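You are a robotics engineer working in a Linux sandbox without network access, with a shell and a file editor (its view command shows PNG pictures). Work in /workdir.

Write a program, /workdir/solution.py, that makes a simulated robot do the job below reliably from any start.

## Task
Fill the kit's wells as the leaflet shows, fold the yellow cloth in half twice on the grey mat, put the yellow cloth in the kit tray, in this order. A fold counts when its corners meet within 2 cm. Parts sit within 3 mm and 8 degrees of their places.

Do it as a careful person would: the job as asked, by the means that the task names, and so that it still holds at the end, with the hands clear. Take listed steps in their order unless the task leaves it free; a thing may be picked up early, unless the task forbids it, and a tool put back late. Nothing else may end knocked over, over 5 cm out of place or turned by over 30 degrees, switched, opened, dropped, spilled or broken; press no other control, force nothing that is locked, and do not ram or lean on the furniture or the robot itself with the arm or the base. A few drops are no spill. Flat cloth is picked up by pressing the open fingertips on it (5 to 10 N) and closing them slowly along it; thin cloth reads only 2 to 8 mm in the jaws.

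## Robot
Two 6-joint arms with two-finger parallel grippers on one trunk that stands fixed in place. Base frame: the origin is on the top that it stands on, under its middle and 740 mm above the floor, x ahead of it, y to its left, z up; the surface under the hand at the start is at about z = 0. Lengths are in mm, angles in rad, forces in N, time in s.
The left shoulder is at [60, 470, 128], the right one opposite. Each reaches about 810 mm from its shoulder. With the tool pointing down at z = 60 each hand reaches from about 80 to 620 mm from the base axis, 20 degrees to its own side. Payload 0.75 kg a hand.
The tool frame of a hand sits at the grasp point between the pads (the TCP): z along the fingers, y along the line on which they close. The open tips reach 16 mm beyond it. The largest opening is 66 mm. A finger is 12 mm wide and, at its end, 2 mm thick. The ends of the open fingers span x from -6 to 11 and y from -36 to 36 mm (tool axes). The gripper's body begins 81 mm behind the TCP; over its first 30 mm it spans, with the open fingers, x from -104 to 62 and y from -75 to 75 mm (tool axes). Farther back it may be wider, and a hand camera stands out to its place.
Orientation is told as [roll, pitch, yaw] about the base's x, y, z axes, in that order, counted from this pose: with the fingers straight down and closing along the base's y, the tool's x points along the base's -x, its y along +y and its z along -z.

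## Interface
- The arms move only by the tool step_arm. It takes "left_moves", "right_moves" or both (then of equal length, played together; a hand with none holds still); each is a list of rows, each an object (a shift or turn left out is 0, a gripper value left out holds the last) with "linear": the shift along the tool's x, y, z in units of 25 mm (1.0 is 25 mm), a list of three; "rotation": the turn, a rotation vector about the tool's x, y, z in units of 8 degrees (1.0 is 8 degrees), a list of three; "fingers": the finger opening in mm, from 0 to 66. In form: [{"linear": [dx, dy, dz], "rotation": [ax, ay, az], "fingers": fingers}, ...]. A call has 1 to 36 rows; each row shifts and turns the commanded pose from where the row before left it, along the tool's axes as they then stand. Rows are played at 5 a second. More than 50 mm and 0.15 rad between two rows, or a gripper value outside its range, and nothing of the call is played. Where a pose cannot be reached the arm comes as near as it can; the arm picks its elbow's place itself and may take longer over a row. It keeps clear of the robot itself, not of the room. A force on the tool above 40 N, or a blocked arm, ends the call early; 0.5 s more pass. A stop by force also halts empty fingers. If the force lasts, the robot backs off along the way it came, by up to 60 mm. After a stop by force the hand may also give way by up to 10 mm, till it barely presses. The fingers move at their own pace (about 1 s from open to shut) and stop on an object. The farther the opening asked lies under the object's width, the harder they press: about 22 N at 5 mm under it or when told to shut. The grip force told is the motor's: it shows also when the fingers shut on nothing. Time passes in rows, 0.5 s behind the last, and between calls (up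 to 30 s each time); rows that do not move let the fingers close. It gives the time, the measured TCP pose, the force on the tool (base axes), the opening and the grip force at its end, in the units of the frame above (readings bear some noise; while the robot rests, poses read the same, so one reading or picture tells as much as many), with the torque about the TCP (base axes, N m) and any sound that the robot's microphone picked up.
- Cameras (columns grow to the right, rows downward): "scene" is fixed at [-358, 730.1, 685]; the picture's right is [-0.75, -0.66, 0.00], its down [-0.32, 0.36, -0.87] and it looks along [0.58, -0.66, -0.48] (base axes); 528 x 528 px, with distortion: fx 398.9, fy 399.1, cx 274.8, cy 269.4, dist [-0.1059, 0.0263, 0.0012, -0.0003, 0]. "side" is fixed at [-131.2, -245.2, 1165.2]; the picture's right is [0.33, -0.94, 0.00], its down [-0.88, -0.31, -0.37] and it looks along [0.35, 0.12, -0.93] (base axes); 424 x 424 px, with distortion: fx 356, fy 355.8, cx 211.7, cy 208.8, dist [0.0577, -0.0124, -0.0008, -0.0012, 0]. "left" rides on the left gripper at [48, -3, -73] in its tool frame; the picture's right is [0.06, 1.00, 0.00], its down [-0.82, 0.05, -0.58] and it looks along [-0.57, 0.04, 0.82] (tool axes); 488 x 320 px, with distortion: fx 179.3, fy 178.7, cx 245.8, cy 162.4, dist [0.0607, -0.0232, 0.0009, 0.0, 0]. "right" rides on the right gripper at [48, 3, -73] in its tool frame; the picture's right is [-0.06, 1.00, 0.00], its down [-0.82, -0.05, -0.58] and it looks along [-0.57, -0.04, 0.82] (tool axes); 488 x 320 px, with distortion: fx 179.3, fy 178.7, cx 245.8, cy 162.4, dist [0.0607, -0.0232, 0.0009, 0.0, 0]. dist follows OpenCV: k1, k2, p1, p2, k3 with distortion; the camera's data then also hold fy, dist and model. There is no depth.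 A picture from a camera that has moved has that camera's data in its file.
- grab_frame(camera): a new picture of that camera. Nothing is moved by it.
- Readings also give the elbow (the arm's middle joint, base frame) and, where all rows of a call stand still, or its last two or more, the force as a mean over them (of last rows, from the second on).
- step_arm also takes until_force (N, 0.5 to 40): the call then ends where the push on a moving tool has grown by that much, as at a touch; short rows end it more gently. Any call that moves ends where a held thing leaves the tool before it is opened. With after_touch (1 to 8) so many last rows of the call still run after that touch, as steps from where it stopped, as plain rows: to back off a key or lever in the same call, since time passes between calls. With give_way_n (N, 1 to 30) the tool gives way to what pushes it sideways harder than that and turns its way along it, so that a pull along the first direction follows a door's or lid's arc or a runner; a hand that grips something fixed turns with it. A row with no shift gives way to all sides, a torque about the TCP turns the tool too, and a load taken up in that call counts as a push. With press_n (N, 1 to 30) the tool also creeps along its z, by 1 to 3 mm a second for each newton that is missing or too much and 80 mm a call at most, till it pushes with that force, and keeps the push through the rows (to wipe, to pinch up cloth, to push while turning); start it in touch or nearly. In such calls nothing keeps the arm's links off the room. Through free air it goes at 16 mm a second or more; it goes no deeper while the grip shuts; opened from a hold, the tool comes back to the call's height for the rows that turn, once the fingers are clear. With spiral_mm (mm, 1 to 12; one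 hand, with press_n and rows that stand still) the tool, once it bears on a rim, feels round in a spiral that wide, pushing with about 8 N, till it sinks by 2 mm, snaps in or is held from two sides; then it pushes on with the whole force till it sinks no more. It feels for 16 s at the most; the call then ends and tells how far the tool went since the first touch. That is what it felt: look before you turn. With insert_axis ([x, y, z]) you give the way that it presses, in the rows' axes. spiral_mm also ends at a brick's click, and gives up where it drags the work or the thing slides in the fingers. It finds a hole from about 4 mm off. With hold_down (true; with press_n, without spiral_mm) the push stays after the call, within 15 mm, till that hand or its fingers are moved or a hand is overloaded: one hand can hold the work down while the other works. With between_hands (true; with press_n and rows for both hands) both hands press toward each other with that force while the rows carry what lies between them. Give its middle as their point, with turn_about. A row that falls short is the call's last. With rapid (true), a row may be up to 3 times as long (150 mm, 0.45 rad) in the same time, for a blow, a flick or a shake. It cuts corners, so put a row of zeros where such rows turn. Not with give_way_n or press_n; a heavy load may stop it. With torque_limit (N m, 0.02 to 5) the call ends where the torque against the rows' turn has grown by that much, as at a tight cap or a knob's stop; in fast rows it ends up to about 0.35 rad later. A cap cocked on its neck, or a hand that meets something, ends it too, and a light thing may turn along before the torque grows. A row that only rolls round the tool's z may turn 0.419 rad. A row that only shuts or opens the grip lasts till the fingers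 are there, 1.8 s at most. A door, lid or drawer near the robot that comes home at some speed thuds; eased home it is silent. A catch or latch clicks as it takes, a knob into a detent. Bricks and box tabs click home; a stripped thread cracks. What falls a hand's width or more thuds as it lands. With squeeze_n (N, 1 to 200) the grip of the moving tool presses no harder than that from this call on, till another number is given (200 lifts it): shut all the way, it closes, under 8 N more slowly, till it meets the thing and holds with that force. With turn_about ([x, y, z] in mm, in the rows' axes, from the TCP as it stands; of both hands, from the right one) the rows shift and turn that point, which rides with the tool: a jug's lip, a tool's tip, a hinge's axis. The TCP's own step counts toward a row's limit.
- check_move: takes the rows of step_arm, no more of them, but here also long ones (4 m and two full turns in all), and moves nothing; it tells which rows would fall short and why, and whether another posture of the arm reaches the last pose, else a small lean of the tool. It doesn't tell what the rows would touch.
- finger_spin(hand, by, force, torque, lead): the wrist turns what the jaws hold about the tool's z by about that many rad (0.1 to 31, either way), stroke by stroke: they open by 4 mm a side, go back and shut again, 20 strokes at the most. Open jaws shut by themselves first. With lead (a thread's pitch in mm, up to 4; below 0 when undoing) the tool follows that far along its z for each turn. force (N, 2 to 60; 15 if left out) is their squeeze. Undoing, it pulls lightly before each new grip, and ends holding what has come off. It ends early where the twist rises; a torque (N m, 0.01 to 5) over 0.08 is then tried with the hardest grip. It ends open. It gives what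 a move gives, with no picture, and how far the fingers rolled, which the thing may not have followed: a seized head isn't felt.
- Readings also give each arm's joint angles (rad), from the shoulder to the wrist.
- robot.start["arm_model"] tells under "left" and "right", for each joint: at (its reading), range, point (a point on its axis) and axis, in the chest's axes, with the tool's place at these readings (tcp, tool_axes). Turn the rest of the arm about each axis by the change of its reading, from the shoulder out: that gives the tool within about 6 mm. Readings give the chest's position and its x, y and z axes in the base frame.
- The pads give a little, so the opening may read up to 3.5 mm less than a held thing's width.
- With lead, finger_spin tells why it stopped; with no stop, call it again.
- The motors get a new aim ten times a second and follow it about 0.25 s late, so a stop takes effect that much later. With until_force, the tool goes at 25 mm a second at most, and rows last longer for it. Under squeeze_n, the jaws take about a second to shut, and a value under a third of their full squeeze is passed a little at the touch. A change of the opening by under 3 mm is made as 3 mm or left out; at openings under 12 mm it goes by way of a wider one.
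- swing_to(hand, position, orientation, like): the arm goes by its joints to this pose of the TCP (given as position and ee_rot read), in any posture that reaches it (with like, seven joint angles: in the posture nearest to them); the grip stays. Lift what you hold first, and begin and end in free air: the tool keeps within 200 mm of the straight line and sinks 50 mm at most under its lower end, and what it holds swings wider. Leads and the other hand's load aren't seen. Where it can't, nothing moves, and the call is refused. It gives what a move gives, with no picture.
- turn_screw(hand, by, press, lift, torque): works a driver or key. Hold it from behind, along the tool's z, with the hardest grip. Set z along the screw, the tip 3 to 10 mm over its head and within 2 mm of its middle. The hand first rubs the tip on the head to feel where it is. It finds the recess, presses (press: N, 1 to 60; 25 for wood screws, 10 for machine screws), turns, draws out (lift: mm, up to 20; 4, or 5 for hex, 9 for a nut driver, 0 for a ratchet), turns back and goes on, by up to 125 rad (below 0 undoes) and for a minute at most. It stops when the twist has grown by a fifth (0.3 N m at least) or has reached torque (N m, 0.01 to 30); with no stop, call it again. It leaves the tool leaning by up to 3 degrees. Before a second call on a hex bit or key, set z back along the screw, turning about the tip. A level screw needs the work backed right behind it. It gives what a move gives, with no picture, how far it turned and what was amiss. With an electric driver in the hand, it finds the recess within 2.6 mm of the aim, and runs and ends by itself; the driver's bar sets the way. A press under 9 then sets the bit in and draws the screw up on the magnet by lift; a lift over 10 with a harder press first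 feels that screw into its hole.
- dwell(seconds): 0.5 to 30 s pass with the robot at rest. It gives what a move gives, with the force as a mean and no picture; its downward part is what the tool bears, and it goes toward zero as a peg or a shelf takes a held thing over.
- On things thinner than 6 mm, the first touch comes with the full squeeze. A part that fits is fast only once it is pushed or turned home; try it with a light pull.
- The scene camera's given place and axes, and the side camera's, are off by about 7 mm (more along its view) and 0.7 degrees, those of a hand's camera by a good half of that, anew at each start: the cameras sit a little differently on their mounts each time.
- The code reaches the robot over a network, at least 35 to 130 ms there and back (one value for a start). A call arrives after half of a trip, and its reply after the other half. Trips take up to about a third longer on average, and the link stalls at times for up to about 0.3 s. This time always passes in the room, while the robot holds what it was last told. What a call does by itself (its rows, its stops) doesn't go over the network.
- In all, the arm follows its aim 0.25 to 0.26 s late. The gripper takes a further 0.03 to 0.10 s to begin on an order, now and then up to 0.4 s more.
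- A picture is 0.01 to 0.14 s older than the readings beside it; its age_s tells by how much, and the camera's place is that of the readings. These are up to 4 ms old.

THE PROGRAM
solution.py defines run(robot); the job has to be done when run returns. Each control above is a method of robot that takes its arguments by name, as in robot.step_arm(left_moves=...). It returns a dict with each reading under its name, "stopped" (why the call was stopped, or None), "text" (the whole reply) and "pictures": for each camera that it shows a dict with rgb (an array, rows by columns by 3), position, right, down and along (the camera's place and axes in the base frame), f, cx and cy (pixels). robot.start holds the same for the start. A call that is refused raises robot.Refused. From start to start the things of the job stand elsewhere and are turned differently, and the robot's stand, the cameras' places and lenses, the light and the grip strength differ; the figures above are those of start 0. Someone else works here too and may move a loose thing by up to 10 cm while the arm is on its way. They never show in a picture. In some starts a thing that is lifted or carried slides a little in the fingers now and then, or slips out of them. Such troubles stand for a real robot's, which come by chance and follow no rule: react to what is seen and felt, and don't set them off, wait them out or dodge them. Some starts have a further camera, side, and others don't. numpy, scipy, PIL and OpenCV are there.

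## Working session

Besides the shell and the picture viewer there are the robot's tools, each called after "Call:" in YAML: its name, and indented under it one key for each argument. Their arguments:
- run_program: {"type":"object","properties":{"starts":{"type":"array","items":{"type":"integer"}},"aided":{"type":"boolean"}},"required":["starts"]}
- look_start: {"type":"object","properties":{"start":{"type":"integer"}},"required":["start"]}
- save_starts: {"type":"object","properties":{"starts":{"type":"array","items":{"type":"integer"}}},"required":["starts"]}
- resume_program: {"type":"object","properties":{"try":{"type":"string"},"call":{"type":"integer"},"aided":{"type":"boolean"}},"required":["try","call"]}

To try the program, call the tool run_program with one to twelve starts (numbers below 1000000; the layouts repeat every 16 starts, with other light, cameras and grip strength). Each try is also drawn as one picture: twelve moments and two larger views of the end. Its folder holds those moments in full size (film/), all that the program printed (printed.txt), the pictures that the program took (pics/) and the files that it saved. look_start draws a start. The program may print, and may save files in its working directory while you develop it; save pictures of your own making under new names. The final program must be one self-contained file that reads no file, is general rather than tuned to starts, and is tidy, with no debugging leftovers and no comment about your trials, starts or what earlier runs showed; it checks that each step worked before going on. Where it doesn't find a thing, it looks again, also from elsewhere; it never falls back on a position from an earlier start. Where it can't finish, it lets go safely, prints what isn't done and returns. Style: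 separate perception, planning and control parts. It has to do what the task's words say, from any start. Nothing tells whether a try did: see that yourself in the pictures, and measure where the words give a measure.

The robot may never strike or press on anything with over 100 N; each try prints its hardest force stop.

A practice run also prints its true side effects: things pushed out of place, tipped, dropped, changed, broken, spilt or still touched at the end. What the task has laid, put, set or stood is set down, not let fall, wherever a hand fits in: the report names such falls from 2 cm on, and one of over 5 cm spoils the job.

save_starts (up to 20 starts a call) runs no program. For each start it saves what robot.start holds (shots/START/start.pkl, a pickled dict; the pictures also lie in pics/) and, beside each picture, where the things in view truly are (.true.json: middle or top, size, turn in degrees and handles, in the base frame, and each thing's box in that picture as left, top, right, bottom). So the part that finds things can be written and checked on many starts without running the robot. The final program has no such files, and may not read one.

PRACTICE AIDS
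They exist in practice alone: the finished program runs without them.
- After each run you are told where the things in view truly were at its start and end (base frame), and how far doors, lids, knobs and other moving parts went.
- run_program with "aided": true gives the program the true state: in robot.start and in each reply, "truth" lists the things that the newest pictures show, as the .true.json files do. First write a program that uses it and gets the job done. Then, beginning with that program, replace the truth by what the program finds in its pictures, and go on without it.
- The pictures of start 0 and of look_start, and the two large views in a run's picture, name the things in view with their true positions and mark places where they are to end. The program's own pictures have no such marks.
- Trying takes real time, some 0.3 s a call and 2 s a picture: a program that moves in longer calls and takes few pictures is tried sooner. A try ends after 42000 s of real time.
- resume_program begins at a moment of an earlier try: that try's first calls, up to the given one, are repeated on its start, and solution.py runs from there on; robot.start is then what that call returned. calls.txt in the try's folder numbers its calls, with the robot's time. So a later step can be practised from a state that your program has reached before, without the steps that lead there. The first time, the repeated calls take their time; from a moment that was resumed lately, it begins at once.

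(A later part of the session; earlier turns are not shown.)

```bash
cd /workdir; cat src/55_cloth_plans.py
```

```text
# ======================================================================================
# Planning: sweeps with the cloth
# ======================================================================================

# How a hand may lean: about the line on which its fingers close, and toward the inner finger.
LEVEL_LEANS = grid([0, -7, 7, -14, 14, -21, 21, -28, 28], [0]) * DEG
FREE_LEANS = np.r_[grid([0, -7, 7, -14, 14, -21, 21, -28, 28, -38, 38, -50, 50], [0]), grid([0, -14, 14, -28, 28, -42, 42], [-18, 18]),
                   grid([0, -20, 20, -38, 38], [-38, 38])] * DEG
HOVER = 90.0
RELEASE_GAP, DRAW_OFF, PACKET_DRAW = 13.0, 24.0, 14.0
IMPOSSIBLE = -500


@dataclass
class Stop:
    """A place that the fingertips pass and the way from them in which the inner finger lies.

    The hand may turn from that way by play.  If it is to be level, both fingertips are equally high, unless a tilt lowers the outer one.
    """
    point: np.ndarray
    inner: np.ndarray
    play: float = 0.0
    level: bool = False
    tilt: float = 0.0


@dataclass
class Sweep:
    """The tool poses of one hand from its pinch to its release; side is that of the inner finger along the tool's y."""
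    poses: list
    surfaces: list
    side: int
    gap: float
    merit: float


def rate(room, ease=1.0):
    """What it costs to have this little room round an arm, and this little ease in its joints."""
    return room - 16 + 30 * np.minimum(ease - 0.3, 0) - 1e3 * ((room < 2) | (ease < 0.04))


class Choices:
    """All ways in which a hand can stand at each of its stops, and how good they are by room and reach."""

    def __init__(self, arm, scene, stops, gap, side):
        self.side, self.gap, self.stages = side, gap, []
        for stop in stops:
            body = tips = hand_points(gap if stop is stops[0] else 8)
            if stop is stops[-1] and self.stages:
                body = np.r_[body, hand_points(RELEASE_GAP + 5)[::2] - side * DRAW_OFF * Y]
            leans = FREE_LEANS if self.stages and not stop.level else LEVEL_LEANS
            stances = np.array([(*lean, turn) for lean in leans for turn in {0, -stop.play, stop.play}])
            yaw = bearing(side * stop.inner) - np.pi / 2
            poses = [tool_pose(stop.point, yaw + turn, pitch, side * (stop.tilt - toward)) * Pose(-TIP) for pitch, toward, turn in stances]
            lowest = 0.1 if self.stages else stop.point[2] + 0.1
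            poses = [pose.shifted(max(lowest - pose(tips)[:, 2].min(), 0) * Z) for pose in poses]
            joints = np.array([arm.joints(pose) for pose in poses])
            ease = np.array([arm.margin(q) for q in joints])
            kept = np.flatnonzero(ease >= min(0.04, ease.max()))
            poses, surfaces = [poses[index] for index in kept], np.float32([arm.surfaces(q, body) for q in joints[kept]])
            merit = rate(self.room(scene, surfaces), ease[kept]) - 5 * norm(stances[kept] * [1, 1.5, 3])
            if not self.stages:
                above = [arm.joints(pose.shifted(HOVER * Z)) for pose in poses]
                merit += rate(self.room(scene, np.array([arm.surfaces(q, body) for q in above])), np.array([arm.margin(q) for q in above])) / 2
                merit -= 20 * stances[kept, 0] ** 2
            good = np.argsort(-merit)[:40]
            self.stages.append(([poses[index] for index in good], joints[kept][good], surfaces[good], merit[good], stances[kept, 0][good]))

    @staticmethod
    def room(scene, surfaces):
        return room_for(scene, np.maximum(surfaces[:, 0], [-np.inf, -np.inf, 0]))

    def best(self, stiffness, others=None):
        """The best sweep, if twisting the cloth costs stiffness and the other arm has these surfaces at the stops."""
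        totals, trails, last = np.zeros(1), [[]], None
        for index, (_, joints, surfaces, merit, pitches) in enumerate(self.stages):
            if others is not None:
                merit = merit + rate(room_beside(others[index], surfaces))
            table = totals[:, None] + merit
            if last is not None:
                steps = abs(last[0][:, None] - joints)[..., 3:].max(-1)
                table = table - 6 * steps - 1e3 * (steps > 2.6) - stiffness * abs(last[1][:, None] - pitches)
            totals, trails, last = table.max(0), [trails[before] + [choice] for choice, before in enumerate(table.argmax(0))], (joints, pitches)
        chosen = list(zip(self.stages, trails[totals.argmax()]))
        return Sweep([stage[0][choice] for stage, choice in chosen], [stage[2][choice] for stage, choice in chosen],
                     self.side, self.gap, totals.max())


def merit_of(sweeps):
    return sum(sweep.merit for sweep in sweeps.values())


def best_sweeps(arms, scene, stops, gap, stiffness):
    """The best way to take one hand, or both together, through their stops, leaning as room and reach need."""
    choices = {name: [Choices(arms[name], scene, own, gap, side) for side in (1, -1)] for name, own in stops.items()}

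    def best(name, others=None):
        return max((choice.best(stiffness, others) for choice in choices[name]), key=lambda sweep: sweep.merit)

    alone = {name: best(name) for name in stops}
    if len(stops) == 1 or merit_of(alone) < IMPOSSIBLE:
        return alone
    plans = []
    for first, second in itertools.permutations(stops):
        plan = {first: best(first, [[stop.point + np.outer(np.arange(0, 240, 20), Z)] * 2 for stop in stops[second]])}
        for name, other in ((second, first), (first, second), (second, first)):
            plan[name] = best(name, plan[other].surfaces)
        plans.append(plan)
    return max(plans, key=merit_of)


def is_clear_between(arms, scene, sweeps):
    """Whether there is room and reach on the legs from stop to stop too."""
    paths = joint_paths(arms, {name: sweep.poses for name, sweep in sweeps.items()}, 200)
    surfaces = {name: np.array([arms[name].surfaces(q, hand_points(8)) for q in path]) for name, path in paths.items()}
    if len(sweeps) == 2 and min(room_beside(*pair) for pair in zip(*surfaces.values())) <= 0:
        return False
    return all(Choices.room(scene, surfaces[name]).min() > 0 and min(map(arms[name].margin, path)) > -0.1 for name, path in paths.items())


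def plan_sweeps(arms, scene, stops, gap, stiffness=0.0):
    """The sweeps through the stops; None if there is no room or reach for them."""
    for part in ({name: own[:1] for name, own in stops.items()}, stops):
        sweeps = best_sweeps(arms, scene, part, gap, stiffness)
        if merit_of(sweeps) < IMPOSSIBLE:
            return None
    if not is_clear_between(arms, scene, sweeps):
        LOG("not clear between")
        return None
    return sweeps


# ======================================================================================
# Planning: what to do with the cloth
# ======================================================================================

SPREAD_GAP, FOLD_GAP, ARCH_GAP, STOW_GAP = 42, 44, 62, 38
ARCH_DRAW, ARCH_HEIGHTS, ARCH_INSETS = 45, {"right": 22, "left": 13}, {"right": 14, "left": 18}
# How far from the packet's free end the inner finger stands to clasp its fold, and the tilt that takes the outer one under it.
CLASP_REACH, CLASP_TILT = 130, 10 * DEG
# Where the folded edge is laid, the best place first, and the way there: x in that place's frame, z, and a swerve in degrees.
STRIP_PLACES = [placed(x, y, -37 * DEG) * Pose(50 * X) for x, y in ((210, 112), (212, 124), (198, 112), (200, 126), (225, 124))]
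STRIP_WAY = [(-178, 155, 0), (-158, 129, 0), (-113, 117, 0), (-22, 26, 0), (0, 7, 0)]
PACKET_PLACES = [placed(x, y, yaw * DEG) for x, y, yaw in ((182, 58, -128), (190, 55, -135), (172, 72, -135), (195, 70, -128), (172, 58, -150))]
PACKET_WAY = [(-190, 155, -20), (-170, 129, -20), (-133, 116, 0), (-48, 25, 0), (-30, 11, 0), (0, 9, 0)]
BEHIND_FOLD = -57 * X
OPENING_PLACE = np.array([230.0, 140.0, 0.0])


@dataclass
class Move:
    """Something to do with the cloth: the hands' sweeps, where its middle will lie then, and how hard the fingertips press at first."""
    kind: str
    sweeps: dict
    middle: np.ndarray
    force: float

    @property
    def is_drag(self):
        """Whether the cloth is only drawn over the table, from one stop to another."""
        return all(len(sweep.poses) == 2 for sweep in self.sweeps.values())

    @property
    def summit(self):
        """The number of the highest stop, at which the cloth is left a moment to come to rest."""
        return int(np.argmax([pose(TIP)[2] for pose in next(iter(self.sweeps.values())).poses]))


def turning(start, end, share):
    return heading(bearing(start) + share * wrap(bearing(end) - bearing(start)))


def line_across(start, end):
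    """A frame midway between two points with its y toward the second, and half their distance."""
    return placed(*(start + end)[:2] / 2, bearing(np.cross(end - start, Z))), norm(end - start) / 2


def middle_line(outline, way):
    """The same for the line that halves the cloth across this way."""
    tips = outline.quad(way)
    return line_across(*(tips[[0, 3]] + tips[[1, 2]]) / 2)


def gate_of(scene):
    """A frame in the gap between the mast and the nearest part in its well, with its x on the way into the tray's bay."""
    part = min(PARTS, key=lambda part: norm(scene.tray(part.well.p)))
    well = at_height(scene.tray(part.well.p), 0)
    return line_across(ROBOT_FOOTPRINTS[0][2] * unit(well), well - part.radius * unit(well))[0]


def edge_options(outline, creased):
    """Pairs of corners to lift the cloth by, anticlockwise, those first that are likeliest to be the ends of one of its edges.

    Each comes with whether that is sure, which it isn't near the creased places.
    """
    corners, options = outline.corners(), []
    merits = {corner: corner.merit * all(norm((corner.tip - place)[:2]) > 70 for place in creased) for corner in corners}
    for first, second in itertools.permutations(corners, 2):
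        edge, way = outline.edge(first, second), unit(second.tip - first.tip)
        if len(edge) <= len(outline.points) / 2 and 225 < norm(second.tip - first.tip) < 345:
            passed = max([c.merit for c in corners if 0 < (c.place - first.place) % len(outline.points) < len(edge) + 30], default=0)
            bow = abs(np.cross(edge - first.tip, way)[:, 2]).max()
            straight, whole = np.exp(-(bow / 30) ** 2), np.exp(-((norm(np.diff(edge, axis=0)).sum() - CLOTH_SIDE) / 30) ** 2)
            sure = min(merits[first], merits[second]) > 0.45 + 0.2 * way[1] and bow < 24 and whole > 0.5
            options.append((merits[first] + merits[second] + straight + whole - 0.5 * passed + sure * (3 - way[1] / 2), first, second, sure))
    return [option[1:] for option in sorted(options, key=lambda option: -option[0])]


def spread_stops(pinches, place):
    """Stops that lift the cloth till it hangs from both hands, and lay it out along a frame's x, with the held edge tucked in at its origin."""
    way = np.sign(place.R[0, 0])
    ends = np.array([pinches[name].point for name in ("right", "left")])
    across, half, stops = unit(ends[1] - ends[0]), norm(ends[1] - ends[0]) / 2, {}
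    inner = np.sign(pinches["left"].inner @ np.cross(across, Z)) * way * place.R[:, 0]
    path = [(-268, 300), (-258, 240), (-215, 218), (-113, 105), (-40, 25), (0, 6)]
    for name, side in (("right", -1), ("left", 1)):
        pinch = pinches[name]
        halfway = (ends.mean(0) + place(path[0][0] * X)) / 2 + side * (half - 3) * turning(across, way * place.R[:, 1], 0.5)
        stops[name] = [pinch, Stop(pinch.point - side * 3 * across + 70 * Z, pinch.inner, 20 * DEG),
                       Stop(halfway + 220 * Z, turning(pinch.inner, inner, 0.5), 20 * DEG)]
        stops[name] += [Stop(place([x, way * side * half, z]), inner) for x, z in path]
    return stops


def folding_stops(line, spots, place, way):
    """Stops that pinch the cloth at spots along a frame's y, lift it till its halves hang together, and lay it down by a way to a place.

    Its free end brushes the table in passing and so trails flat, and the rest comes down drawn tight.
    With a swerve the left hand starts farther back, turned by that angle about the right one, and so brushes longer.
    """
    stops = {}
    for name, y in spots.items():
        slack = y - np.sign(y)
        stops[name] = [Stop(line(y * Y), -line.R[:, 0]), Stop(line([0, slack, 153]), -line.R[:, 0])]
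        for x, z, swerve in way:
            frame = place * placed(x, spots["right"], swerve * DEG)
            stops[name].append(Stop(frame([0, slack - spots["right"], z]), -frame.R[:, 0], level=z < 30))
    return stops


def skimming(layers):
    """How far above the table the fingertips begin to feel for the top one of so many layers."""
    return (1.5 + 2 * layers) * Z if layers else 0 * Z


def in_a_row(made, kind):
    return len(list(itertools.takewhile(lambda move: move.startswith(kind), made[::-1])))


class ClothPlanner:
    """Gives the moves for which there is room and reach, the best first."""

    def __init__(self, arms, scene):
        self.arms, self.scene = arms, scene
        far_edge = grid([132], np.linspace(-170, 170, 12), [5])
        squares = [placed(x, 165, 0) for x in range(255, 210, -5)]
        self.square = next((square for square in squares if room_for(scene, square(far_edge)) > 10), squares[-1])

    def next_moves(self, outline, form, spoilt, made, left_at):
        """Moves that bring the job on from a form of the cloth, or undo it if it is spoilt.

        made lists the kinds of move so far, and left_at is where the fingers last let go.
        """
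        if spoilt:
            is_strip = outline.shape()[0][-1] > 0.75 * CLOTH_SIDE
            yield from self.openings(outline) if is_strip else self.peels(outline)
            yield from self.shifts(outline, OPENING_PLACE)
        elif form != SHEET:
            yield from self.second_folds(outline) if form == STRIP else self.stows(outline)
            yield from self.shifts(outline, (STRIP_PLACES if form == STRIP else PACKET_PLACES)[0](BEHIND_FOLD))
        elif outline.has_form(SHEET, np.clip(1.5 * (len(made) - 12), 0, 12)):
            yield from self.first_folds(outline)
        if spoilt or form == SHEET:
            yield from self.opening_moves(outline, made, left_at)

    def opening_moves(self, outline, made, left_at):
        pulled, slid, share = in_a_row(made, "pull"), in_a_row(made, "slide"), outline.area / CLOTH_SIDE ** 2
        if (in_a_row(made, "spread") and share > 0.75) or (0 < slid < 3 and share < 0.95):
            way = 1 if made[-1].endswith("near") else -1
            for sign in (1, -1):
                yield from itertools.islice(self.unrollings(outline, sign * way), 1)
        pulls = self.pulls(outline, left_at[-1] if pulled else np.inf)
        if len(made) < 2 or (share > 0.9 and pulled < 4):
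            yield from itertools.islice(pulls, 1)
        doubled = share < 0.7 and any(kind.startswith("spread") for kind in made)
        for first, second, sure in edge_options(outline, [] if pulled or slid else left_at)[:5]:
            if (sure and share > 0.4) or pulled >= (3 if doubled else 5):
                LOG("EDGE", sure, [(c.tip[:2], WHICH(c)) for c in (first, second)])
                yield from itertools.islice(self.spreads(outline, [first.tip, second.tip], 2 * doubled if sure else 3), 1)
        yield from pulls

    def moves(self, kind, stops, middle, gap, force, stiffness=20):
        """The move through these stops, or none if it can't be made."""
        sweeps = plan_sweeps(self.arms, self.scene, stops, gap, stiffness)
        return [Move(kind, sweeps, middle, force)] if sweeps else []

    def drags(self, kind, point, shift, middle):
        """Moves that draw a point of the cloth along under the shut fingertips of either hand."""
        for name, yaw in itertools.product(self.arms, np.array([0, 90, 45, -45]) * DEG):
            yield from self.moves(kind, {name: [Stop(place, heading(yaw), level=True) for place in (point, point + shift)]}, middle, 0, 6)

    def lies_free(self, points, margin):
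        """Whether these points are on the mat and clear of all things."""
        return room_for(self.scene, points + margin * Z) > margin and (abs(self.scene.mat.inverse()(points)[:, :2]) <= MAT_HALF[:2] + 1).all()

    def pull_options(self, outline, last):
        """Corners and shifts to draw them outward by, those first that take up most slack and leave the cloth nearest to its place."""
        corners, options = outline.outer_corners(), []
        for index, corner in enumerate(corners):
            others = np.roll([other.tip for other in corners], -index, 0)[1:]
            spans, full = norm(corner.tip - others), (CLOTH_SIDE - 4) * np.sqrt([1, 2, 1])
            ways = unit(np.linspace(unit(corner.tip - others[0]), unit(corner.tip - others[2]), 9))
            for shift in (ways[:, None] * np.arange(30, 340, 15)[:, None]).reshape(-1, 3):
                goal = corner.tip + shift
                drawn = norm(goal - others)
                tips = np.r_[[goal], goal + np.minimum(drawn, full)[:, None] * unit(others - goal)]
                taken_up = np.minimum(drawn - spans, np.maximum(np.minimum(4 * (full - spans - 6), 1.2 * (full - spans) + 30), 0))
                merit = taken_up @ [1, 0.5, 1] * (0.6 + 0.4 * corner.merit) * (0.4 if norm(corner.tip - last) < 60 else 1)
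                (x, y, _), middle = self.square.inverse()([goal, tips.mean(0)])
                merit -= norm(middle * [1, 0.6, 0]) ** 2 / 60 + (abs(x) - 0.75 * abs(y)) ** 2 / 80 + 0.05 * norm(shift)
                if x < 146 and y < 222:
                    options.append((merit, corner, shift, tips))
        for _, corner, shift, tips in sorted(options, key=lambda option: -option[0]):
            trail = np.r_[np.linspace(tips, np.roll(tips, 1, 0), 12).reshape(-1, 3), np.linspace(corner.tip, tips[0], 12)]
            if room_for(self.scene, trail + 6 * Z) > 6 and self.lies_free(tips[:1], 6):
                yield corner, shift

    def pulls(self, outline, last):
        """Moves that draw a corner outward over the table."""
        for corner, shift in itertools.islice(self.pull_options(outline, last), 0, 90, 3):
            point = outline.foothold(corner.tip, corner.inward, 12)
            if point is not None:
                LOG("PULL", corner.tip, shift, WHICH(corner), round(norm(point - corner.tip)))
                yield from itertools.islice(self.drags("pull", point, shift, self.square(-20 * X)), 1)

    def shifts(self, outline, goal):
        """Moves that draw the folded cloth to a goal by its leading edge."""
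        shift = goal - outline.centre
        lead = outline.points[(unit(outline.points - outline.centre) @ shift).argmax()]
        return self.drags("shift", lead - 25 * unit(shift), shift, goal) if norm(shift) > 25 else []

    def spreads(self, outline, tips, layers):
        """Moves that lift the cloth by a pair of corners and lay it out, away from the robot or toward it.

        Where there may be several layers, they skim the top one, a little farther in.
        """
        inner = np.cross(Z, unit(tips[1] - tips[0]))
        points = [outline.foothold(tip, inner, SPREAD_GAP + 14 * bool(layers)) for tip in tips]
        if any(point is None for point in points) or norm(points[0] - points[1]) < 190:
            return
        options = [("spread away", ("right", "left"), placed(103, 0, 0))]
        options += [("spread near", ("left", "right"), placed(x, y, np.pi)) for x, y in ((-155, 40), (-145, 30), (-130, 30), (-120, 10))]
        for kind, names, place in options:
            pinches = {name: Stop(point + skimming(layers), inner, 15 * DEG * bool(layers)) for name, point in zip(names, points)}
            place = self.square * place
            if unit(pinches["left"].point - pinches["right"].point)[1] > -0.2:
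                yield from self.moves(kind, spread_stops(pinches, place), place(-130 * X), SPREAD_GAP, 0 if layers else 5, stiffness=0)

    def unrollings(self, outline, way):
        """Moves that draw the spread cloth away (way 1) or near (-1), so that a tuck in the trailing edge rolls out."""
        edge, _ = line_across(*outline.quad(way * X)[1:3])
        for shift in grid([65, 50], [0, 20, -20, 40, -40, 60, -60], [0]) @ edge.R.T:
            if self.lies_free(outline.points[::10] + shift, 4):
                stops = [Stop(edge(-25 * X) + step, edge.R[:, 1]) for step in (0, shift)]
                yield from self.moves("slide away" if way > 0 else "slide near", {"left": stops}, outline.centre + shift, 60, 6)

    def openings(self, outline):
        """Moves that spread a strip out again by the corners of its top layer."""
        along = outline.long_way(Y)
        left, right = outline.quad(np.cross(Z, along))[1:3]
        for inset in (26, 40, 12):
            yield from itertools.islice(self.spreads(outline, [left - inset * along, right + inset * along], 2), 1)

    def peels(self, outline):
        """Moves that skim the packet's top layer at its free end and draw it away from the fold, which so rolls open."""
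        gate, tray = gate_of(self.scene), self.scene.tray
        end = line_across(*outline.quad(gate.R[:, 0])[[0, 3]])[0]
        in_tray = (abs(tray.inverse()(end(42 * X))) < TRAY_RIM).all()
        start = end([42, 0, TRAY_FLOOR * in_tray]) + skimming(4)
        if in_tray:
            via = [Stop(gate([x, 0, 62]), gate.R[:, 0], 15 * DEG) for x in (40, -25)]
            options = [(via, gate * Pose(x * X)) for x in (-240, -210, -180)]
        else:
            ways = heading(np.array([80, 72, 88, 64, 96, 110]) * DEG)
            options = [([], placed(*(start + 310 * way)[:2], bearing(-way))) for way in ways if norm(start - OPENING_PLACE) < 140]
            options = [option for option in options if room_for(self.scene, option[1](grid(np.arange(-50, 300, 10), [-80, 80], [8]))) > 8]
        for via, place in options:
            stops = [Stop(start, end.R[:, 0], 15 * DEG), Stop(start + end.R @ [-15, 0, 38], end.R[:, 0], 15 * DEG)] + via
            stops += [Stop(place([x, 0, z]), place.R[:, 0], 15 * DEG) for x, z in ((-25, 45), (0, 10))]
            yield from self.moves("peel", {"right" if in_tray else "left": stops}, place(110 * X), SPREAD_GAP, 0)

    def first_folds(self, outline):
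        """Moves that pinch the flat cloth at both ends of its middle line, and lay it down as a strip."""
        line, half = middle_line(outline, X)
        for place in STRIP_PLACES:
            stops = folding_stops(line, {"right": 20 - half, "left": half - 20}, place, STRIP_WAY)
            yield from self.moves("first fold", stops, place(BEHIND_FOLD), FOLD_GAP, 8)

    def second_folds(self, outline):
        """Moves that pinch both layers of the strip at the ends of its middle line, and lay it down as a packet that faces the gate."""
        line, half = middle_line(outline, outline.long_way(gate_of(self.scene).R[:, 0]))
        for place in PACKET_PLACES:
            stops = folding_stops(line * Pose(ARCH_DRAW * Y), {"right": half - ARCH_INSETS["right"], "left": ARCH_INSETS["left"] - half}, place, PACKET_WAY)
            for name, (first, *_) in stops.items():
                stops[name][:1] = [Stop(first.point + shift, first.inner, level=True) for shift in (-ARCH_DRAW * line.R[:, 1], ARCH_HEIGHTS[name] * Z)]
            yield from self.moves("second fold", stops, place(BEHIND_FOLD), FOLD_GAP, 8)

    def stows(self, outline):
        """Moves that take the packet by its fold and draw it over the rim into the tray's bay, so low that it never hangs."""
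        gate, tray = gate_of(self.scene), self.scene.tray
        way = [Stop(gate([x, 0, z]), -gate.R[:, 0]) for x, z in ((-25, 53), (40, 58))]
        way += [Stop(tray(point), tray.R @ heading(turn * DEG), level=point[2] < 40) for point, turn in
                (((-42, 55, 58), 75), ((-38, -10, 48), 90), ((-34, -42, 30), 90), ((-32, -62, TRAY_FLOOR + 10), 90))]
        tips = outline.quad(gate.R[:, 0])
        back, edge = (tips[0] + tips[3]) / 2, line_across(*tips[1:3])[0]
        for deeper, force in ((0, 4), (2, 7), (10, 8)):
            point = edge([edge.inverse()(back)[0] + CLASP_REACH + STOW_GAP / 2 - deeper, 0, 0.5])
            point += self.scene.floor_at(point) * Z
            ahead = [stop for stop in way[:-3] if (stop.point - point) @ gate.R[:, 0] > 10] + way[-3:]
            stops = [Stop(point, -edge.R[:, 0], tilt=CLASP_TILT), Stop(point + edge.R @ [5, 0, 30], -edge.R[:, 0])] + ahead
            yield from self.moves("stow", {"right": stops}, at_height(tray(-32 * X), 0), STOW_GAP, force)


def cloth_lookouts(arm, spot, spread):
    """Tool poses from which a hand's camera sees the table round a spot, strip by strip, from as nearly above as it can."""
    toward = np.sign(arm.shoulder[1])
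    poses = []
    for x, y in np.array([(-0.45, 0.95), (0.45, 0.3), (-0.45, -0.3), (0.45, -0.95)]) * [spread, toward * spread]:
        target = at_height(spot, 0) + [x, y, 0]
        options = (gaze(arm, target + [0, toward * 70, height] + back * unit((arm.shoulder - target) * [1, 1, 0]), target, -toward * 90 * DEG)
                   for back in (0, 40, -40, 80, -80, 120, 170, 230, 300) for height in (330, 290))
        poses += itertools.islice((pose for pose in options if arm.margin(arm.joints(pose)) > 0.06), 1)
    return poses


def gaze(arm, eye, spot, yaw):
    """A tool pose with the camera at eye that has a spot in the part of its picture that the fingers leave free."""
    level = tool_pose([0, 0, 0], yaw).R
    sight, wanted = level @ unit([-0.25, 0, 1]), unit(spot - eye)
    R = rotation(unit(np.cross(sight, wanted)) * np.arccos(sight @ wanted)) @ level
    return Pose(eye - R @ arm.mount.p, R)
```

```bash
cd /workdir; cat src/60_control.py src/65_grips.py
```

```text
# ======================================================================================
# Control: moving the hands
# ======================================================================================

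ROW_SHIFT, ROW_TURN, MOST_ROWS = 25.0, 8 * DEG, 36
OTHER = {"left": "right", "right": "left"}
OUT_OF_REACH = "out of reach"
PARKS = {"left": tool_pose([300, 400, 230], -60 * DEG), "right": tool_pose([260, -330, 230], 45 * DEG)}


class Hand:
    """One arm as it is driven: where it is, and what it has been told.

    The joints stop short of their aim by their friction and hang below it by the arm's weight, so
    the pose that is commanded leads the wanted one by both.
    """

    PLAY = np.array([4.5, 8, 8, 0.5, 1, 5]) * 1e-3
    GIVE = np.array([0, 2.2, 3.2, 13, 13, 0]) * 1e-6

    def __init__(self, name, start):
        self.name = name
        self.arm = Arm(start["arm_model"][name], np.array(start["chest position"]))
        self.take(start)
        self.arm.mount = self.read.inverse() * View(start["pictures"][name]).read_pose
        self.command = self.read
        self.lead, self.bias = np.zeros(6), np.zeros(6)
        self.aim, self.push = self.joints, 0.0

    def take(self, reply):
        roll, pitch, yaw = reply[self.name + "_ee_rot"]
        self.read = tool_pose(reply[self.name + "_position"], yaw, pitch, roll)
        self.joints = self.arm.read_joints(self.read)
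        self.gap, self.squeezes = reply[self.name + "_finger_gap"], reply[self.name + "_gripper_force"] > 1.5
        self.holds = self.squeezes and self.gap > 0.7
        self.force = np.array(reply[self.name + "_wrist_force"])

    @property
    def pose(self):
        """Where the tool truly is."""
        return self.arm.true_pose(self.joints)

    @property
    def goal(self):
        """Where the tool was last meant to be."""
        return self.arm.true_pose(self.aim)

    @property
    def surfaces(self):
        return self.arm.surfaces(self.joints, hand_points(self.gap))

    def sag(self, q):
        return np.array([0, 0.002 + 0.018 * self.arm.levers(q)[0], 0.010, 0, 0, 0])

    def give(self, q):
        """How far the joints give way to the force with which the fingertips are to push on the table."""
        if not self.push:
            return 0
        heights = np.array([self.arm.read_pose(q + step)(TIP)[2] for step in 1e-3 * np.eye(6)]) - self.arm.read_pose(q)(TIP)[2]
        return self.GIVE * self.push * heights * 1e3

    def row_to(self, q):
        """The row that brings the joints from their last aim to q, or as far toward it as a row can."""
        self.lead = np.clip(self.lead + 5 * (q - self.aim), -self.PLAY, self.PLAY)
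        self.aim = q
        step = self.command.inverse() * self.arm.read_pose(self.arm.within_reach(q + self.lead + self.bias - self.sag(q) - self.give(q)))
        shift, turn = step.p, rotation_vector(step.R)
        share = 1 / max(norm(shift) / 49.5, norm(turn) / 0.148, 1)
        self.command = self.command * Pose(share * shift, rotation(share * turn))
        return {"linear": (share * shift / ROW_SHIFT).tolist(), "rotation": (share * turn / ROW_TURN).tolist()}

    def restart(self, command):
        """Goes on from where the joints are, the robot's commanded pose being this one."""
        self.command, self.aim = command, self.joints
        self.lead, self.bias = np.zeros(6), np.zeros(6)

    def go_on(self):
        """Goes on after the robot has made the pose in which it rests its commanded one."""
        self.command, self.aim, self.bias = self.read, self.joints, self.sag(self.joints)

    def accept(self):
        """Takes the place where the joints have come to rest as their aim, without moving them."""
        self.bias = self.arm.read_joints(self.command) - self.joints - self.lead + self.sag(self.joints)
        self.aim = self.joints


class Driver:
    """Plays paths of true tool poses on the robot and takes pictures."""

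    def __init__(self, robot):
        self.robot = robot
        self.hands = {name: Hand(name, robot.start) for name in ("left", "right")}
        self.arms = {name: hand.arm for name, hand in self.hands.items()}

    def take(self, reply):
        for hand in self.hands.values():
            hand.take(reply)
        return reply

    def look(self, camera):
        view = View(self.robot.grab_frame(camera=camera)["pictures"][camera])
        if camera in self.hands:
            hand = self.hands[camera]
            view.hand, view.gap = camera, hand.gap
            view.joints = hand.arm.read_joints(view.read_pose * hand.arm.mount.inverse())
            view.pose = hand.arm.true_pose(view.joints) * hand.arm.true_mount()
            view.hide_fingers(hand.arm.true_mount())
            view.hide_small(self.hands[OTHER[camera]].surfaces[0], 16)
        return view

    def synchronise(self, name):
        """Makes the commanded pose known again, by a swing to where the hand is."""
        hand = self.hands[name]
        hand.restart(hand.arm.read_pose(hand.arm.within_reach(hand.joints - hand.sag(hand.joints))))
        angles = Rotation.from_matrix(hand.command.R @ POINTING_DOWN).as_euler("xyz")
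        with contextlib.suppress(self.robot.Refused):
            self.take(self.robot.swing_to(hand=name, position=hand.command.p.tolist(), orientation=angles.tolist()))

    def play(self, paths, gaps=None, **options):
        """Plays lists of joint angles, one for each row, and gives why that was stopped, if it was.

        gaps gives a hand's opening, or a list of openings for the rows.
        """
        count = max(len(path) for path in paths.values())
        for first in range(0, count, MOST_ROWS):
            moves, commanded = {}, {}
            for name, path in paths.items():
                hand, rows = self.hands[name], []
                commanded[name] = [hand.command]
                for index in range(first, min(first + MOST_ROWS, count)):
                    rows.append(hand.row_to(path[min(index, len(path) - 1)]))
                    commanded[name].append(hand.command)
                    if gaps and name in gaps:
                        openings = np.atleast_1d(gaps[name])
                        rows[-1]["fingers"] = float(np.clip(openings[min(index, len(openings) - 1)], 0, FULL_GAP))
                moves[name + "_moves"] = rows
            reply = self.take(self.robot.step_arm(**moves, **options))
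            stopped = reply["stopped"]
            if stopped:
                for name in paths:
                    hand = self.hands[name]
                    if "on the row's line" in stopped:
                        hand.restart(nearest_on_path(commanded[name], hand.read.p))
                    else:
                        hand.go_on()
                return stopped
            short = [name for name in paths if any(key.startswith(name + " hand out of reach") for key in reply)]
            for name in short:
                LOG("SHORT", [v for k, v in reply.items() if "out of reach" in k])
                self.synchronise(name)
            if short:
                return OUT_OF_REACH
        return None

    def move(self, routes, speed=200.0, gaps=None, rest=0, **options):
        """Moves hands together along straight lines through poses, and waits rest rows."""
        routes = {name: [self.hands[name].goal] + (route if isinstance(route, list) else [route]) for name, route in routes.items()}
        paths = joint_paths(self.arms, routes, speed)
        return self.play({name: path + path[-1:] * rest for name, path in paths.items()}, gaps, **options)

    def swing(self, scene, name, pose, gap):
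        """Takes a hand that stands free to a pose, keeping clear of all things and of the other arm."""
        hand = self.hands[name]
        for _ in range(3):
            rows = free_swing(hand.arm, scene, hand.aim, hand.arm.joints(pose), hand_points(max(gap, hand.gap)), self.hands[OTHER[name]].surfaces)
            if self.play({name: rows}, {name: gap}) in (None, OUT_OF_REACH):
                return
            self.move({name: hand.goal.shifted(25 * Z)}, speed=60)
        raise Hindered("a hand met something")

    def settle(self, goals, point=TIP, tolerance=0.6, tries=3, upright=0.3):
        """Corrects hands that stand free near their goals till a point of the tool is within tolerance; its height counts by upright."""
        for _ in range(tries):
            off = {}
            for name, goal in goals.items():
                self.hands[name].accept()
                miss = self.hands[name].pose(point) - goal(point)
                if norm(miss * [1, 1, upright]) > tolerance:
                    off[name] = goal if upright else goal.shifted(np.clip(miss[2], -3, 3) * Z)
            if not off:
                return
            self.move(off, speed=20)

    def grip(self, gaps, **options):
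        """Opens or shuts fingers where the hands stand."""
        self.take(self.robot.step_arm(**{name + "_moves": [{"fingers": float(gap)}] for name, gap in gaps.items()}, **options))

    def shut_slowly(self, names):
        """Shuts hands in small steps where they stand."""
        first = max(self.hands[name].gap for name in names)
        rows = [{"fingers": float(gap)} for gap in np.r_[np.linspace(first, 13, 2 + int(first / 7))[1:], 0, 0]]
        if self.take(self.robot.step_arm(**{name + "_moves": rows for name in names}))["stopped"]:
            for name in names:
                self.hands[name].go_on()
            self.slide_fingers(dict.fromkeys(names, 0), 0)
        self.await_shut(names)

    def await_shut(self, names):
        """Waits till fingers that were told to shut have come to press."""
        for _ in range(3):
            if not all(self.hands[name].squeezes for name in names):
                LOG("awaits", [self.hands[name].gap for name in names])
                self.take(self.robot.dwell(seconds=0.5))

    def slide_fingers(self, sides, gap, **options):
        """Opens or shuts hands slowly, moving each so that its finger on one side (1 or -1, along y) stays put, or rises to keep the other up."""
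        hands = {name: self.hands[name] for name in sides}
        starts = {name: (hand.goal, hand.gap) for name, hand in hands.items()}

        def pose_at(name, opening):
            start, first = starts[name]
            shift = sides[name] * (first - opening) / 2 * start.R[:, 1]
            return start.shifted(shift + max(-2 * shift[2], 0) * (opening > first) * Z)

        for _ in range(4):
            ends = {name: np.maximum([hand.gap, gap], 13) for name, hand in hands.items()}
            count = 2 + int(max(np.ptp(pair) for pair in ends.values()) / 5.5)
            openings = {name: np.r_[np.linspace(*ends[name], count)[int(hand.gap > 13):], gap, gap] for name, hand in hands.items()}
            paths = {name: [hand.arm.joints(pose_at(name, opening)) for opening in openings[name]] for name, hand in hands.items()}
            if not self.play(paths, openings, **options):
                return

    def press(self, names, force, thickness=3):
        """Pushes fingertips down with a force that have just been set on the table, or on cloth of up to some thickness."""
        for name in names:
            hand = self.hands[name]
            hand.aim, hand.push = hand.arm.joints(hand.goal.shifted(np.clip(hand.pose(TIP)[2] - 1, 0, thickness) * Z)), force
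        self.play({name: [self.hands[name].aim] * 2 for name in names})

    def relax(self):
        for hand in self.hands.values():
            hand.push = 0.0

    def retire(self):
        """Sets down what the hands hold, opens them and takes them clear of all things."""
        self.relax()
        for name, hand in self.hands.items():
            self.synchronise(name)
            if hand.holds:
                self.move({name: hand.goal.shifted(-hand.goal(TIP)[2] * Z)}, speed=22, until_force=6)
                self.grip({name: min(hand.gap + 15, FULL_GAP)})
            self.move({name: hand.goal.shifted(max(150 - hand.goal.p[2], 0) * Z)}, speed=80)


class Worker:
    """Moves one hand about among the things on the table."""

    def __init__(self, driver, scene, name):
        self.driver, self.scene, self.name = driver, scene, name
        self.hand = driver.hands[name]
        self.load = np.zeros((0, 3))

    def move(self, route, gap=None, **options):
        return self.driver.move({self.name: route}, gaps=None if gap is None else {self.name: gap}, **options)

    def travel(self, goal, gap=None, without=()):
        """Brings the hand over all things to the goal, or as near above it as there is room."""
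        body = np.r_[hand_points(gap or self.hand.gap), hand_points(self.hand.gap), self.load]
        route = route_over(self.hand.arm, self.scene, self.hand.goal, goal, body, 14, without)
        if route[0].p[2] > self.hand.goal.p[2] + 3:
            self.move(route[0], speed=120)
        return self.move(route[1:], gap)

    def look_round(self, spots, gap=None, without=()):
        """Views of these spots of the table, each from two sides and from above all parts."""
        views = []
        for spot in spots:
            for pose in lookouts(self.hand.arm, spot):
                self.travel(pose, gap, without)
                views.append(self.driver.look(self.name))
        return views


class Grips:
    """The hands as they drag, pinch, carry and release the cloth."""

    def __init__(self, driver, scene):
        self.driver, self.scene, self.hands = driver, scene, driver.hands

    def park(self, name):
        """Takes a hand out of the other's way; that one gives way first if it has to."""
        try:
            if norm(self.hands[name].goal.p - PARKS[name].p) > 30:
                self.driver.swing(self.scene, name, PARKS[name], FULL_GAP)
        except Hindered:
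            for each in (OTHER[name], name):
                self.driver.swing(self.scene, each, PARKS[each], FULL_GAP)

    def approach(self, sweeps):
        """Brings the hands above their first stops."""
        if "right" not in sweeps:
            self.park("right")
        elif norm((self.hands["left"].goal.p - sweeps["right"].poses[0].p)[:2]) < 300:
            self.park("left")
        for name in sorted(sweeps, reverse=True):
            self.driver.swing(self.scene, name, sweeps[name].poses[0].shifted(HOVER * Z), sweeps[name].gap)

    def hover(self, sweeps, height):
        goals = {name: sweep.poses[0].shifted(height * Z) for name, sweep in sweeps.items()}
        if any(norm(self.hands[name].goal.p - goal.p) > 1 for name, goal in goals.items()) and self.driver.move(goals, speed=120):
            raise Hindered("a hand met something")

    def set_down(self, sweeps, tolerance, force):
        """Presses the fingertips on the cloth with a force; with none, they just stand at their height."""
        above = {name: sweep.poses[0].shifted(12 * Z) for name, sweep in sweeps.items()}
        self.hover(sweeps, 32)
        for name in sweeps:
            self.hands[name].accept()
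        if self.driver.move(above, speed=50):
            raise Hindered("a hand met something")
        self.driver.settle(above, tolerance=tolerance, tries=4, upright=0 if force else 1)
        self.driver.move({name: sweep.poses[0] for name, sweep in sweeps.items()}, speed=25)
        LOG("touch", *[f"{name[0]} {(sweep.poses[0].inverse()(self.hands[name].pose(TIP)) - TIP) * [1, -sweep.side, -1]}" for name, sweep in sweeps.items()])
        if force:
            self.driver.press(sweeps, force)
        else:
            self.driver.settle({name: sweep.poses[0] for name, sweep in sweeps.items()}, tolerance=1.6, upright=1.6)
            LOG("stands", *[f"{name[0]} {self.hands[name].pose(TIP) - sweep.poses[0](TIP)}" for name, sweep in sweeps.items()])

    def drag(self, move):
        """Draws the cloth along under the fingertips."""
        self.set_down(move.sweeps, 3.0, move.force)
        self.driver.move({name: sweep.poses[1] for name, sweep in move.sweeps.items()}, speed=60)
        self.driver.relax()
        self.lift(move.sweeps)

    def lay(self, move):
        """Grasps the cloth, takes it through the stops and lets go."""
        if move.kind == "second fold":
            self.pinch_in_turn(move.sweeps, move.force)
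        elif move.kind == "stow":
            self.clasp(move.sweeps, move.force)
        elif move.force:
            self.pinch(move.sweeps, move.force)
        else:
            self.skim(move.sweeps, np.inf if move.kind == "peel" else 3.55)
        SNAP(move.kind + " pinch")
        self.carry(move.sweeps, slice(1, move.summit + 1))
        SNAP(move.kind + " hang")
        self.carry(move.sweeps, slice(move.summit + 1, None))
        self.driver.settle({name: sweep.poses[-1] for name, sweep in move.sweeps.items()}, tolerance=1.5, tries=2, upright=1)
        SNAP(move.kind + " land")
        self.let_go(move.sweeps, PACKET_DRAW if move.kind == "second fold" else DRAW_OFF)
        SNAP(move.kind + " left")

    def pinch(self, sweeps, force):
        """Presses the open fingertips on the cloth and shuts them along it."""
        self.set_down(sweeps, 1.0, force)
        self.driver.shut_slowly(sweeps)
        self.check_hold(sweeps)

    def skim(self, sweeps, thickest):
        """Shuts the fingers a little lower each time till they have a good hold, which so is on the top layer alone."""
        self.set_down(sweeps, 1.0, 0)
        names = list(sweeps)
        while names:
            self.driver.shut_slowly(names)
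            LOG("skim", *[f"{name[0]} z {self.hands[name].pose(hand_points(8))[:, 2].min():.1f} gap {self.hands[name].gap}" for name in names])
            names = [name for name in names if self.hands[name].gap < 1.75 and self.hands[name].goal(TIP)[2] > -2.5]
            if names:
                self.driver.grip({name: sweeps[name].gap for name in names})
                self.driver.move({name: self.hands[name].goal.shifted(-Z) for name in names}, speed=20)
        self.check_hold(sweeps)
        if max(self.hands[name].gap for name in sweeps) > thickest:
            raise Hindered("a hand has caught more than the top layer")

    def pinch_in_turn(self, sweeps, force):
        """Pinches the closed edge and draws it on, so that the table's drag arches both layers up to the open edge, and shuts on them there."""
        right, left = sweeps["right"], sweeps["left"]
        self.hover(sweeps, 45)
        self.pinch({"right": right}, force)
        raised = right.poses[0].shifted(ARCH_HEIGHTS["right"] * Z)
        self.driver.move({"right": [raised, right.poses[1]], "left": [self.hands["left"].goal, left.poses[1].shifted(40 * Z)]}, 40, {"left": ARCH_GAP})
        SNAP("tent")
        self.driver.move({"left": left.poses[1]}, speed=50)
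        self.driver.settle({"left": left.poses[1]}, tolerance=1.5, tries=2, upright=1)
        SNAP("tent down")
        self.driver.shut_slowly(["left"])
        self.check_hold(sweeps)

    def clasp(self, sweeps, force):
        """Slides the outer finger along the table under a fold that lies before the inner one, and shuts on it."""
        self.set_down(sweeps, 1.2, 0)
        self.driver.press(sweeps, force, thickness=0)
        SNAP("clasp down")
        self.driver.slide_fingers({name: sweep.side for name, sweep in sweeps.items()}, 0)
        self.driver.await_shut(sweeps)
        self.check_hold(sweeps)

    def check_hold(self, names):
        self.driver.relax()
        LOG("pinched", *[f"{name[0]} {round(self.hands[name].force[2])}N gap {self.hands[name].gap}" for name in names])
        if min(self.hands[name].gap for name in names) < 0.7:
            raise Hindered("a hand has missed the cloth")

    def carry(self, sweeps, stops):
        """Takes the hands through some of their stops together, to the end even if the cloth slips from one."""
        routes = {name: sweep.poses[stops] for name, sweep in sweeps.items()}
        for _ in range(4):
            if not self.driver.move(routes, speed=105):
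                return
            passed = min(np.argmin([norm(pose.p - self.hands[name].pose.p) for pose in route]) for name, route in routes.items())
            routes = {name: route[passed:] for name, route in routes.items()}

    def let_go(self, sweeps, draw):
        """Opens the hands a little and draws them on by some way, so that the pinched ridge leans or falls over as a fold."""
        self.driver.grip({name: self.hands[name].gap + RELEASE_GAP for name in sweeps})
        self.driver.move({name: self.hands[name].goal.shifted(3 * Z - draw * sweep.side * unit(sweep.poses[-1].R[:, 1] * [1, 1, 0]))
                          for name, sweep in sweeps.items()}, speed=60)
        self.lift(sweeps)

    def give_up(self, sweeps):
        """Smooths out what the hands have pinched, and leaves them clear of it."""
        self.driver.relax()
        holding = [name for name in sweeps if self.hands[name].holds]
        if holding:
            self.driver.slide_fingers(dict.fromkeys(holding, 0), max(sweep.gap for sweep in sweeps.values()) + 4)
        self.lift(sweeps)

    def lift(self, names):
        self.driver.move({name: self.hands[name].goal.shifted(70 * Z) for name in names}, speed=80)
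```

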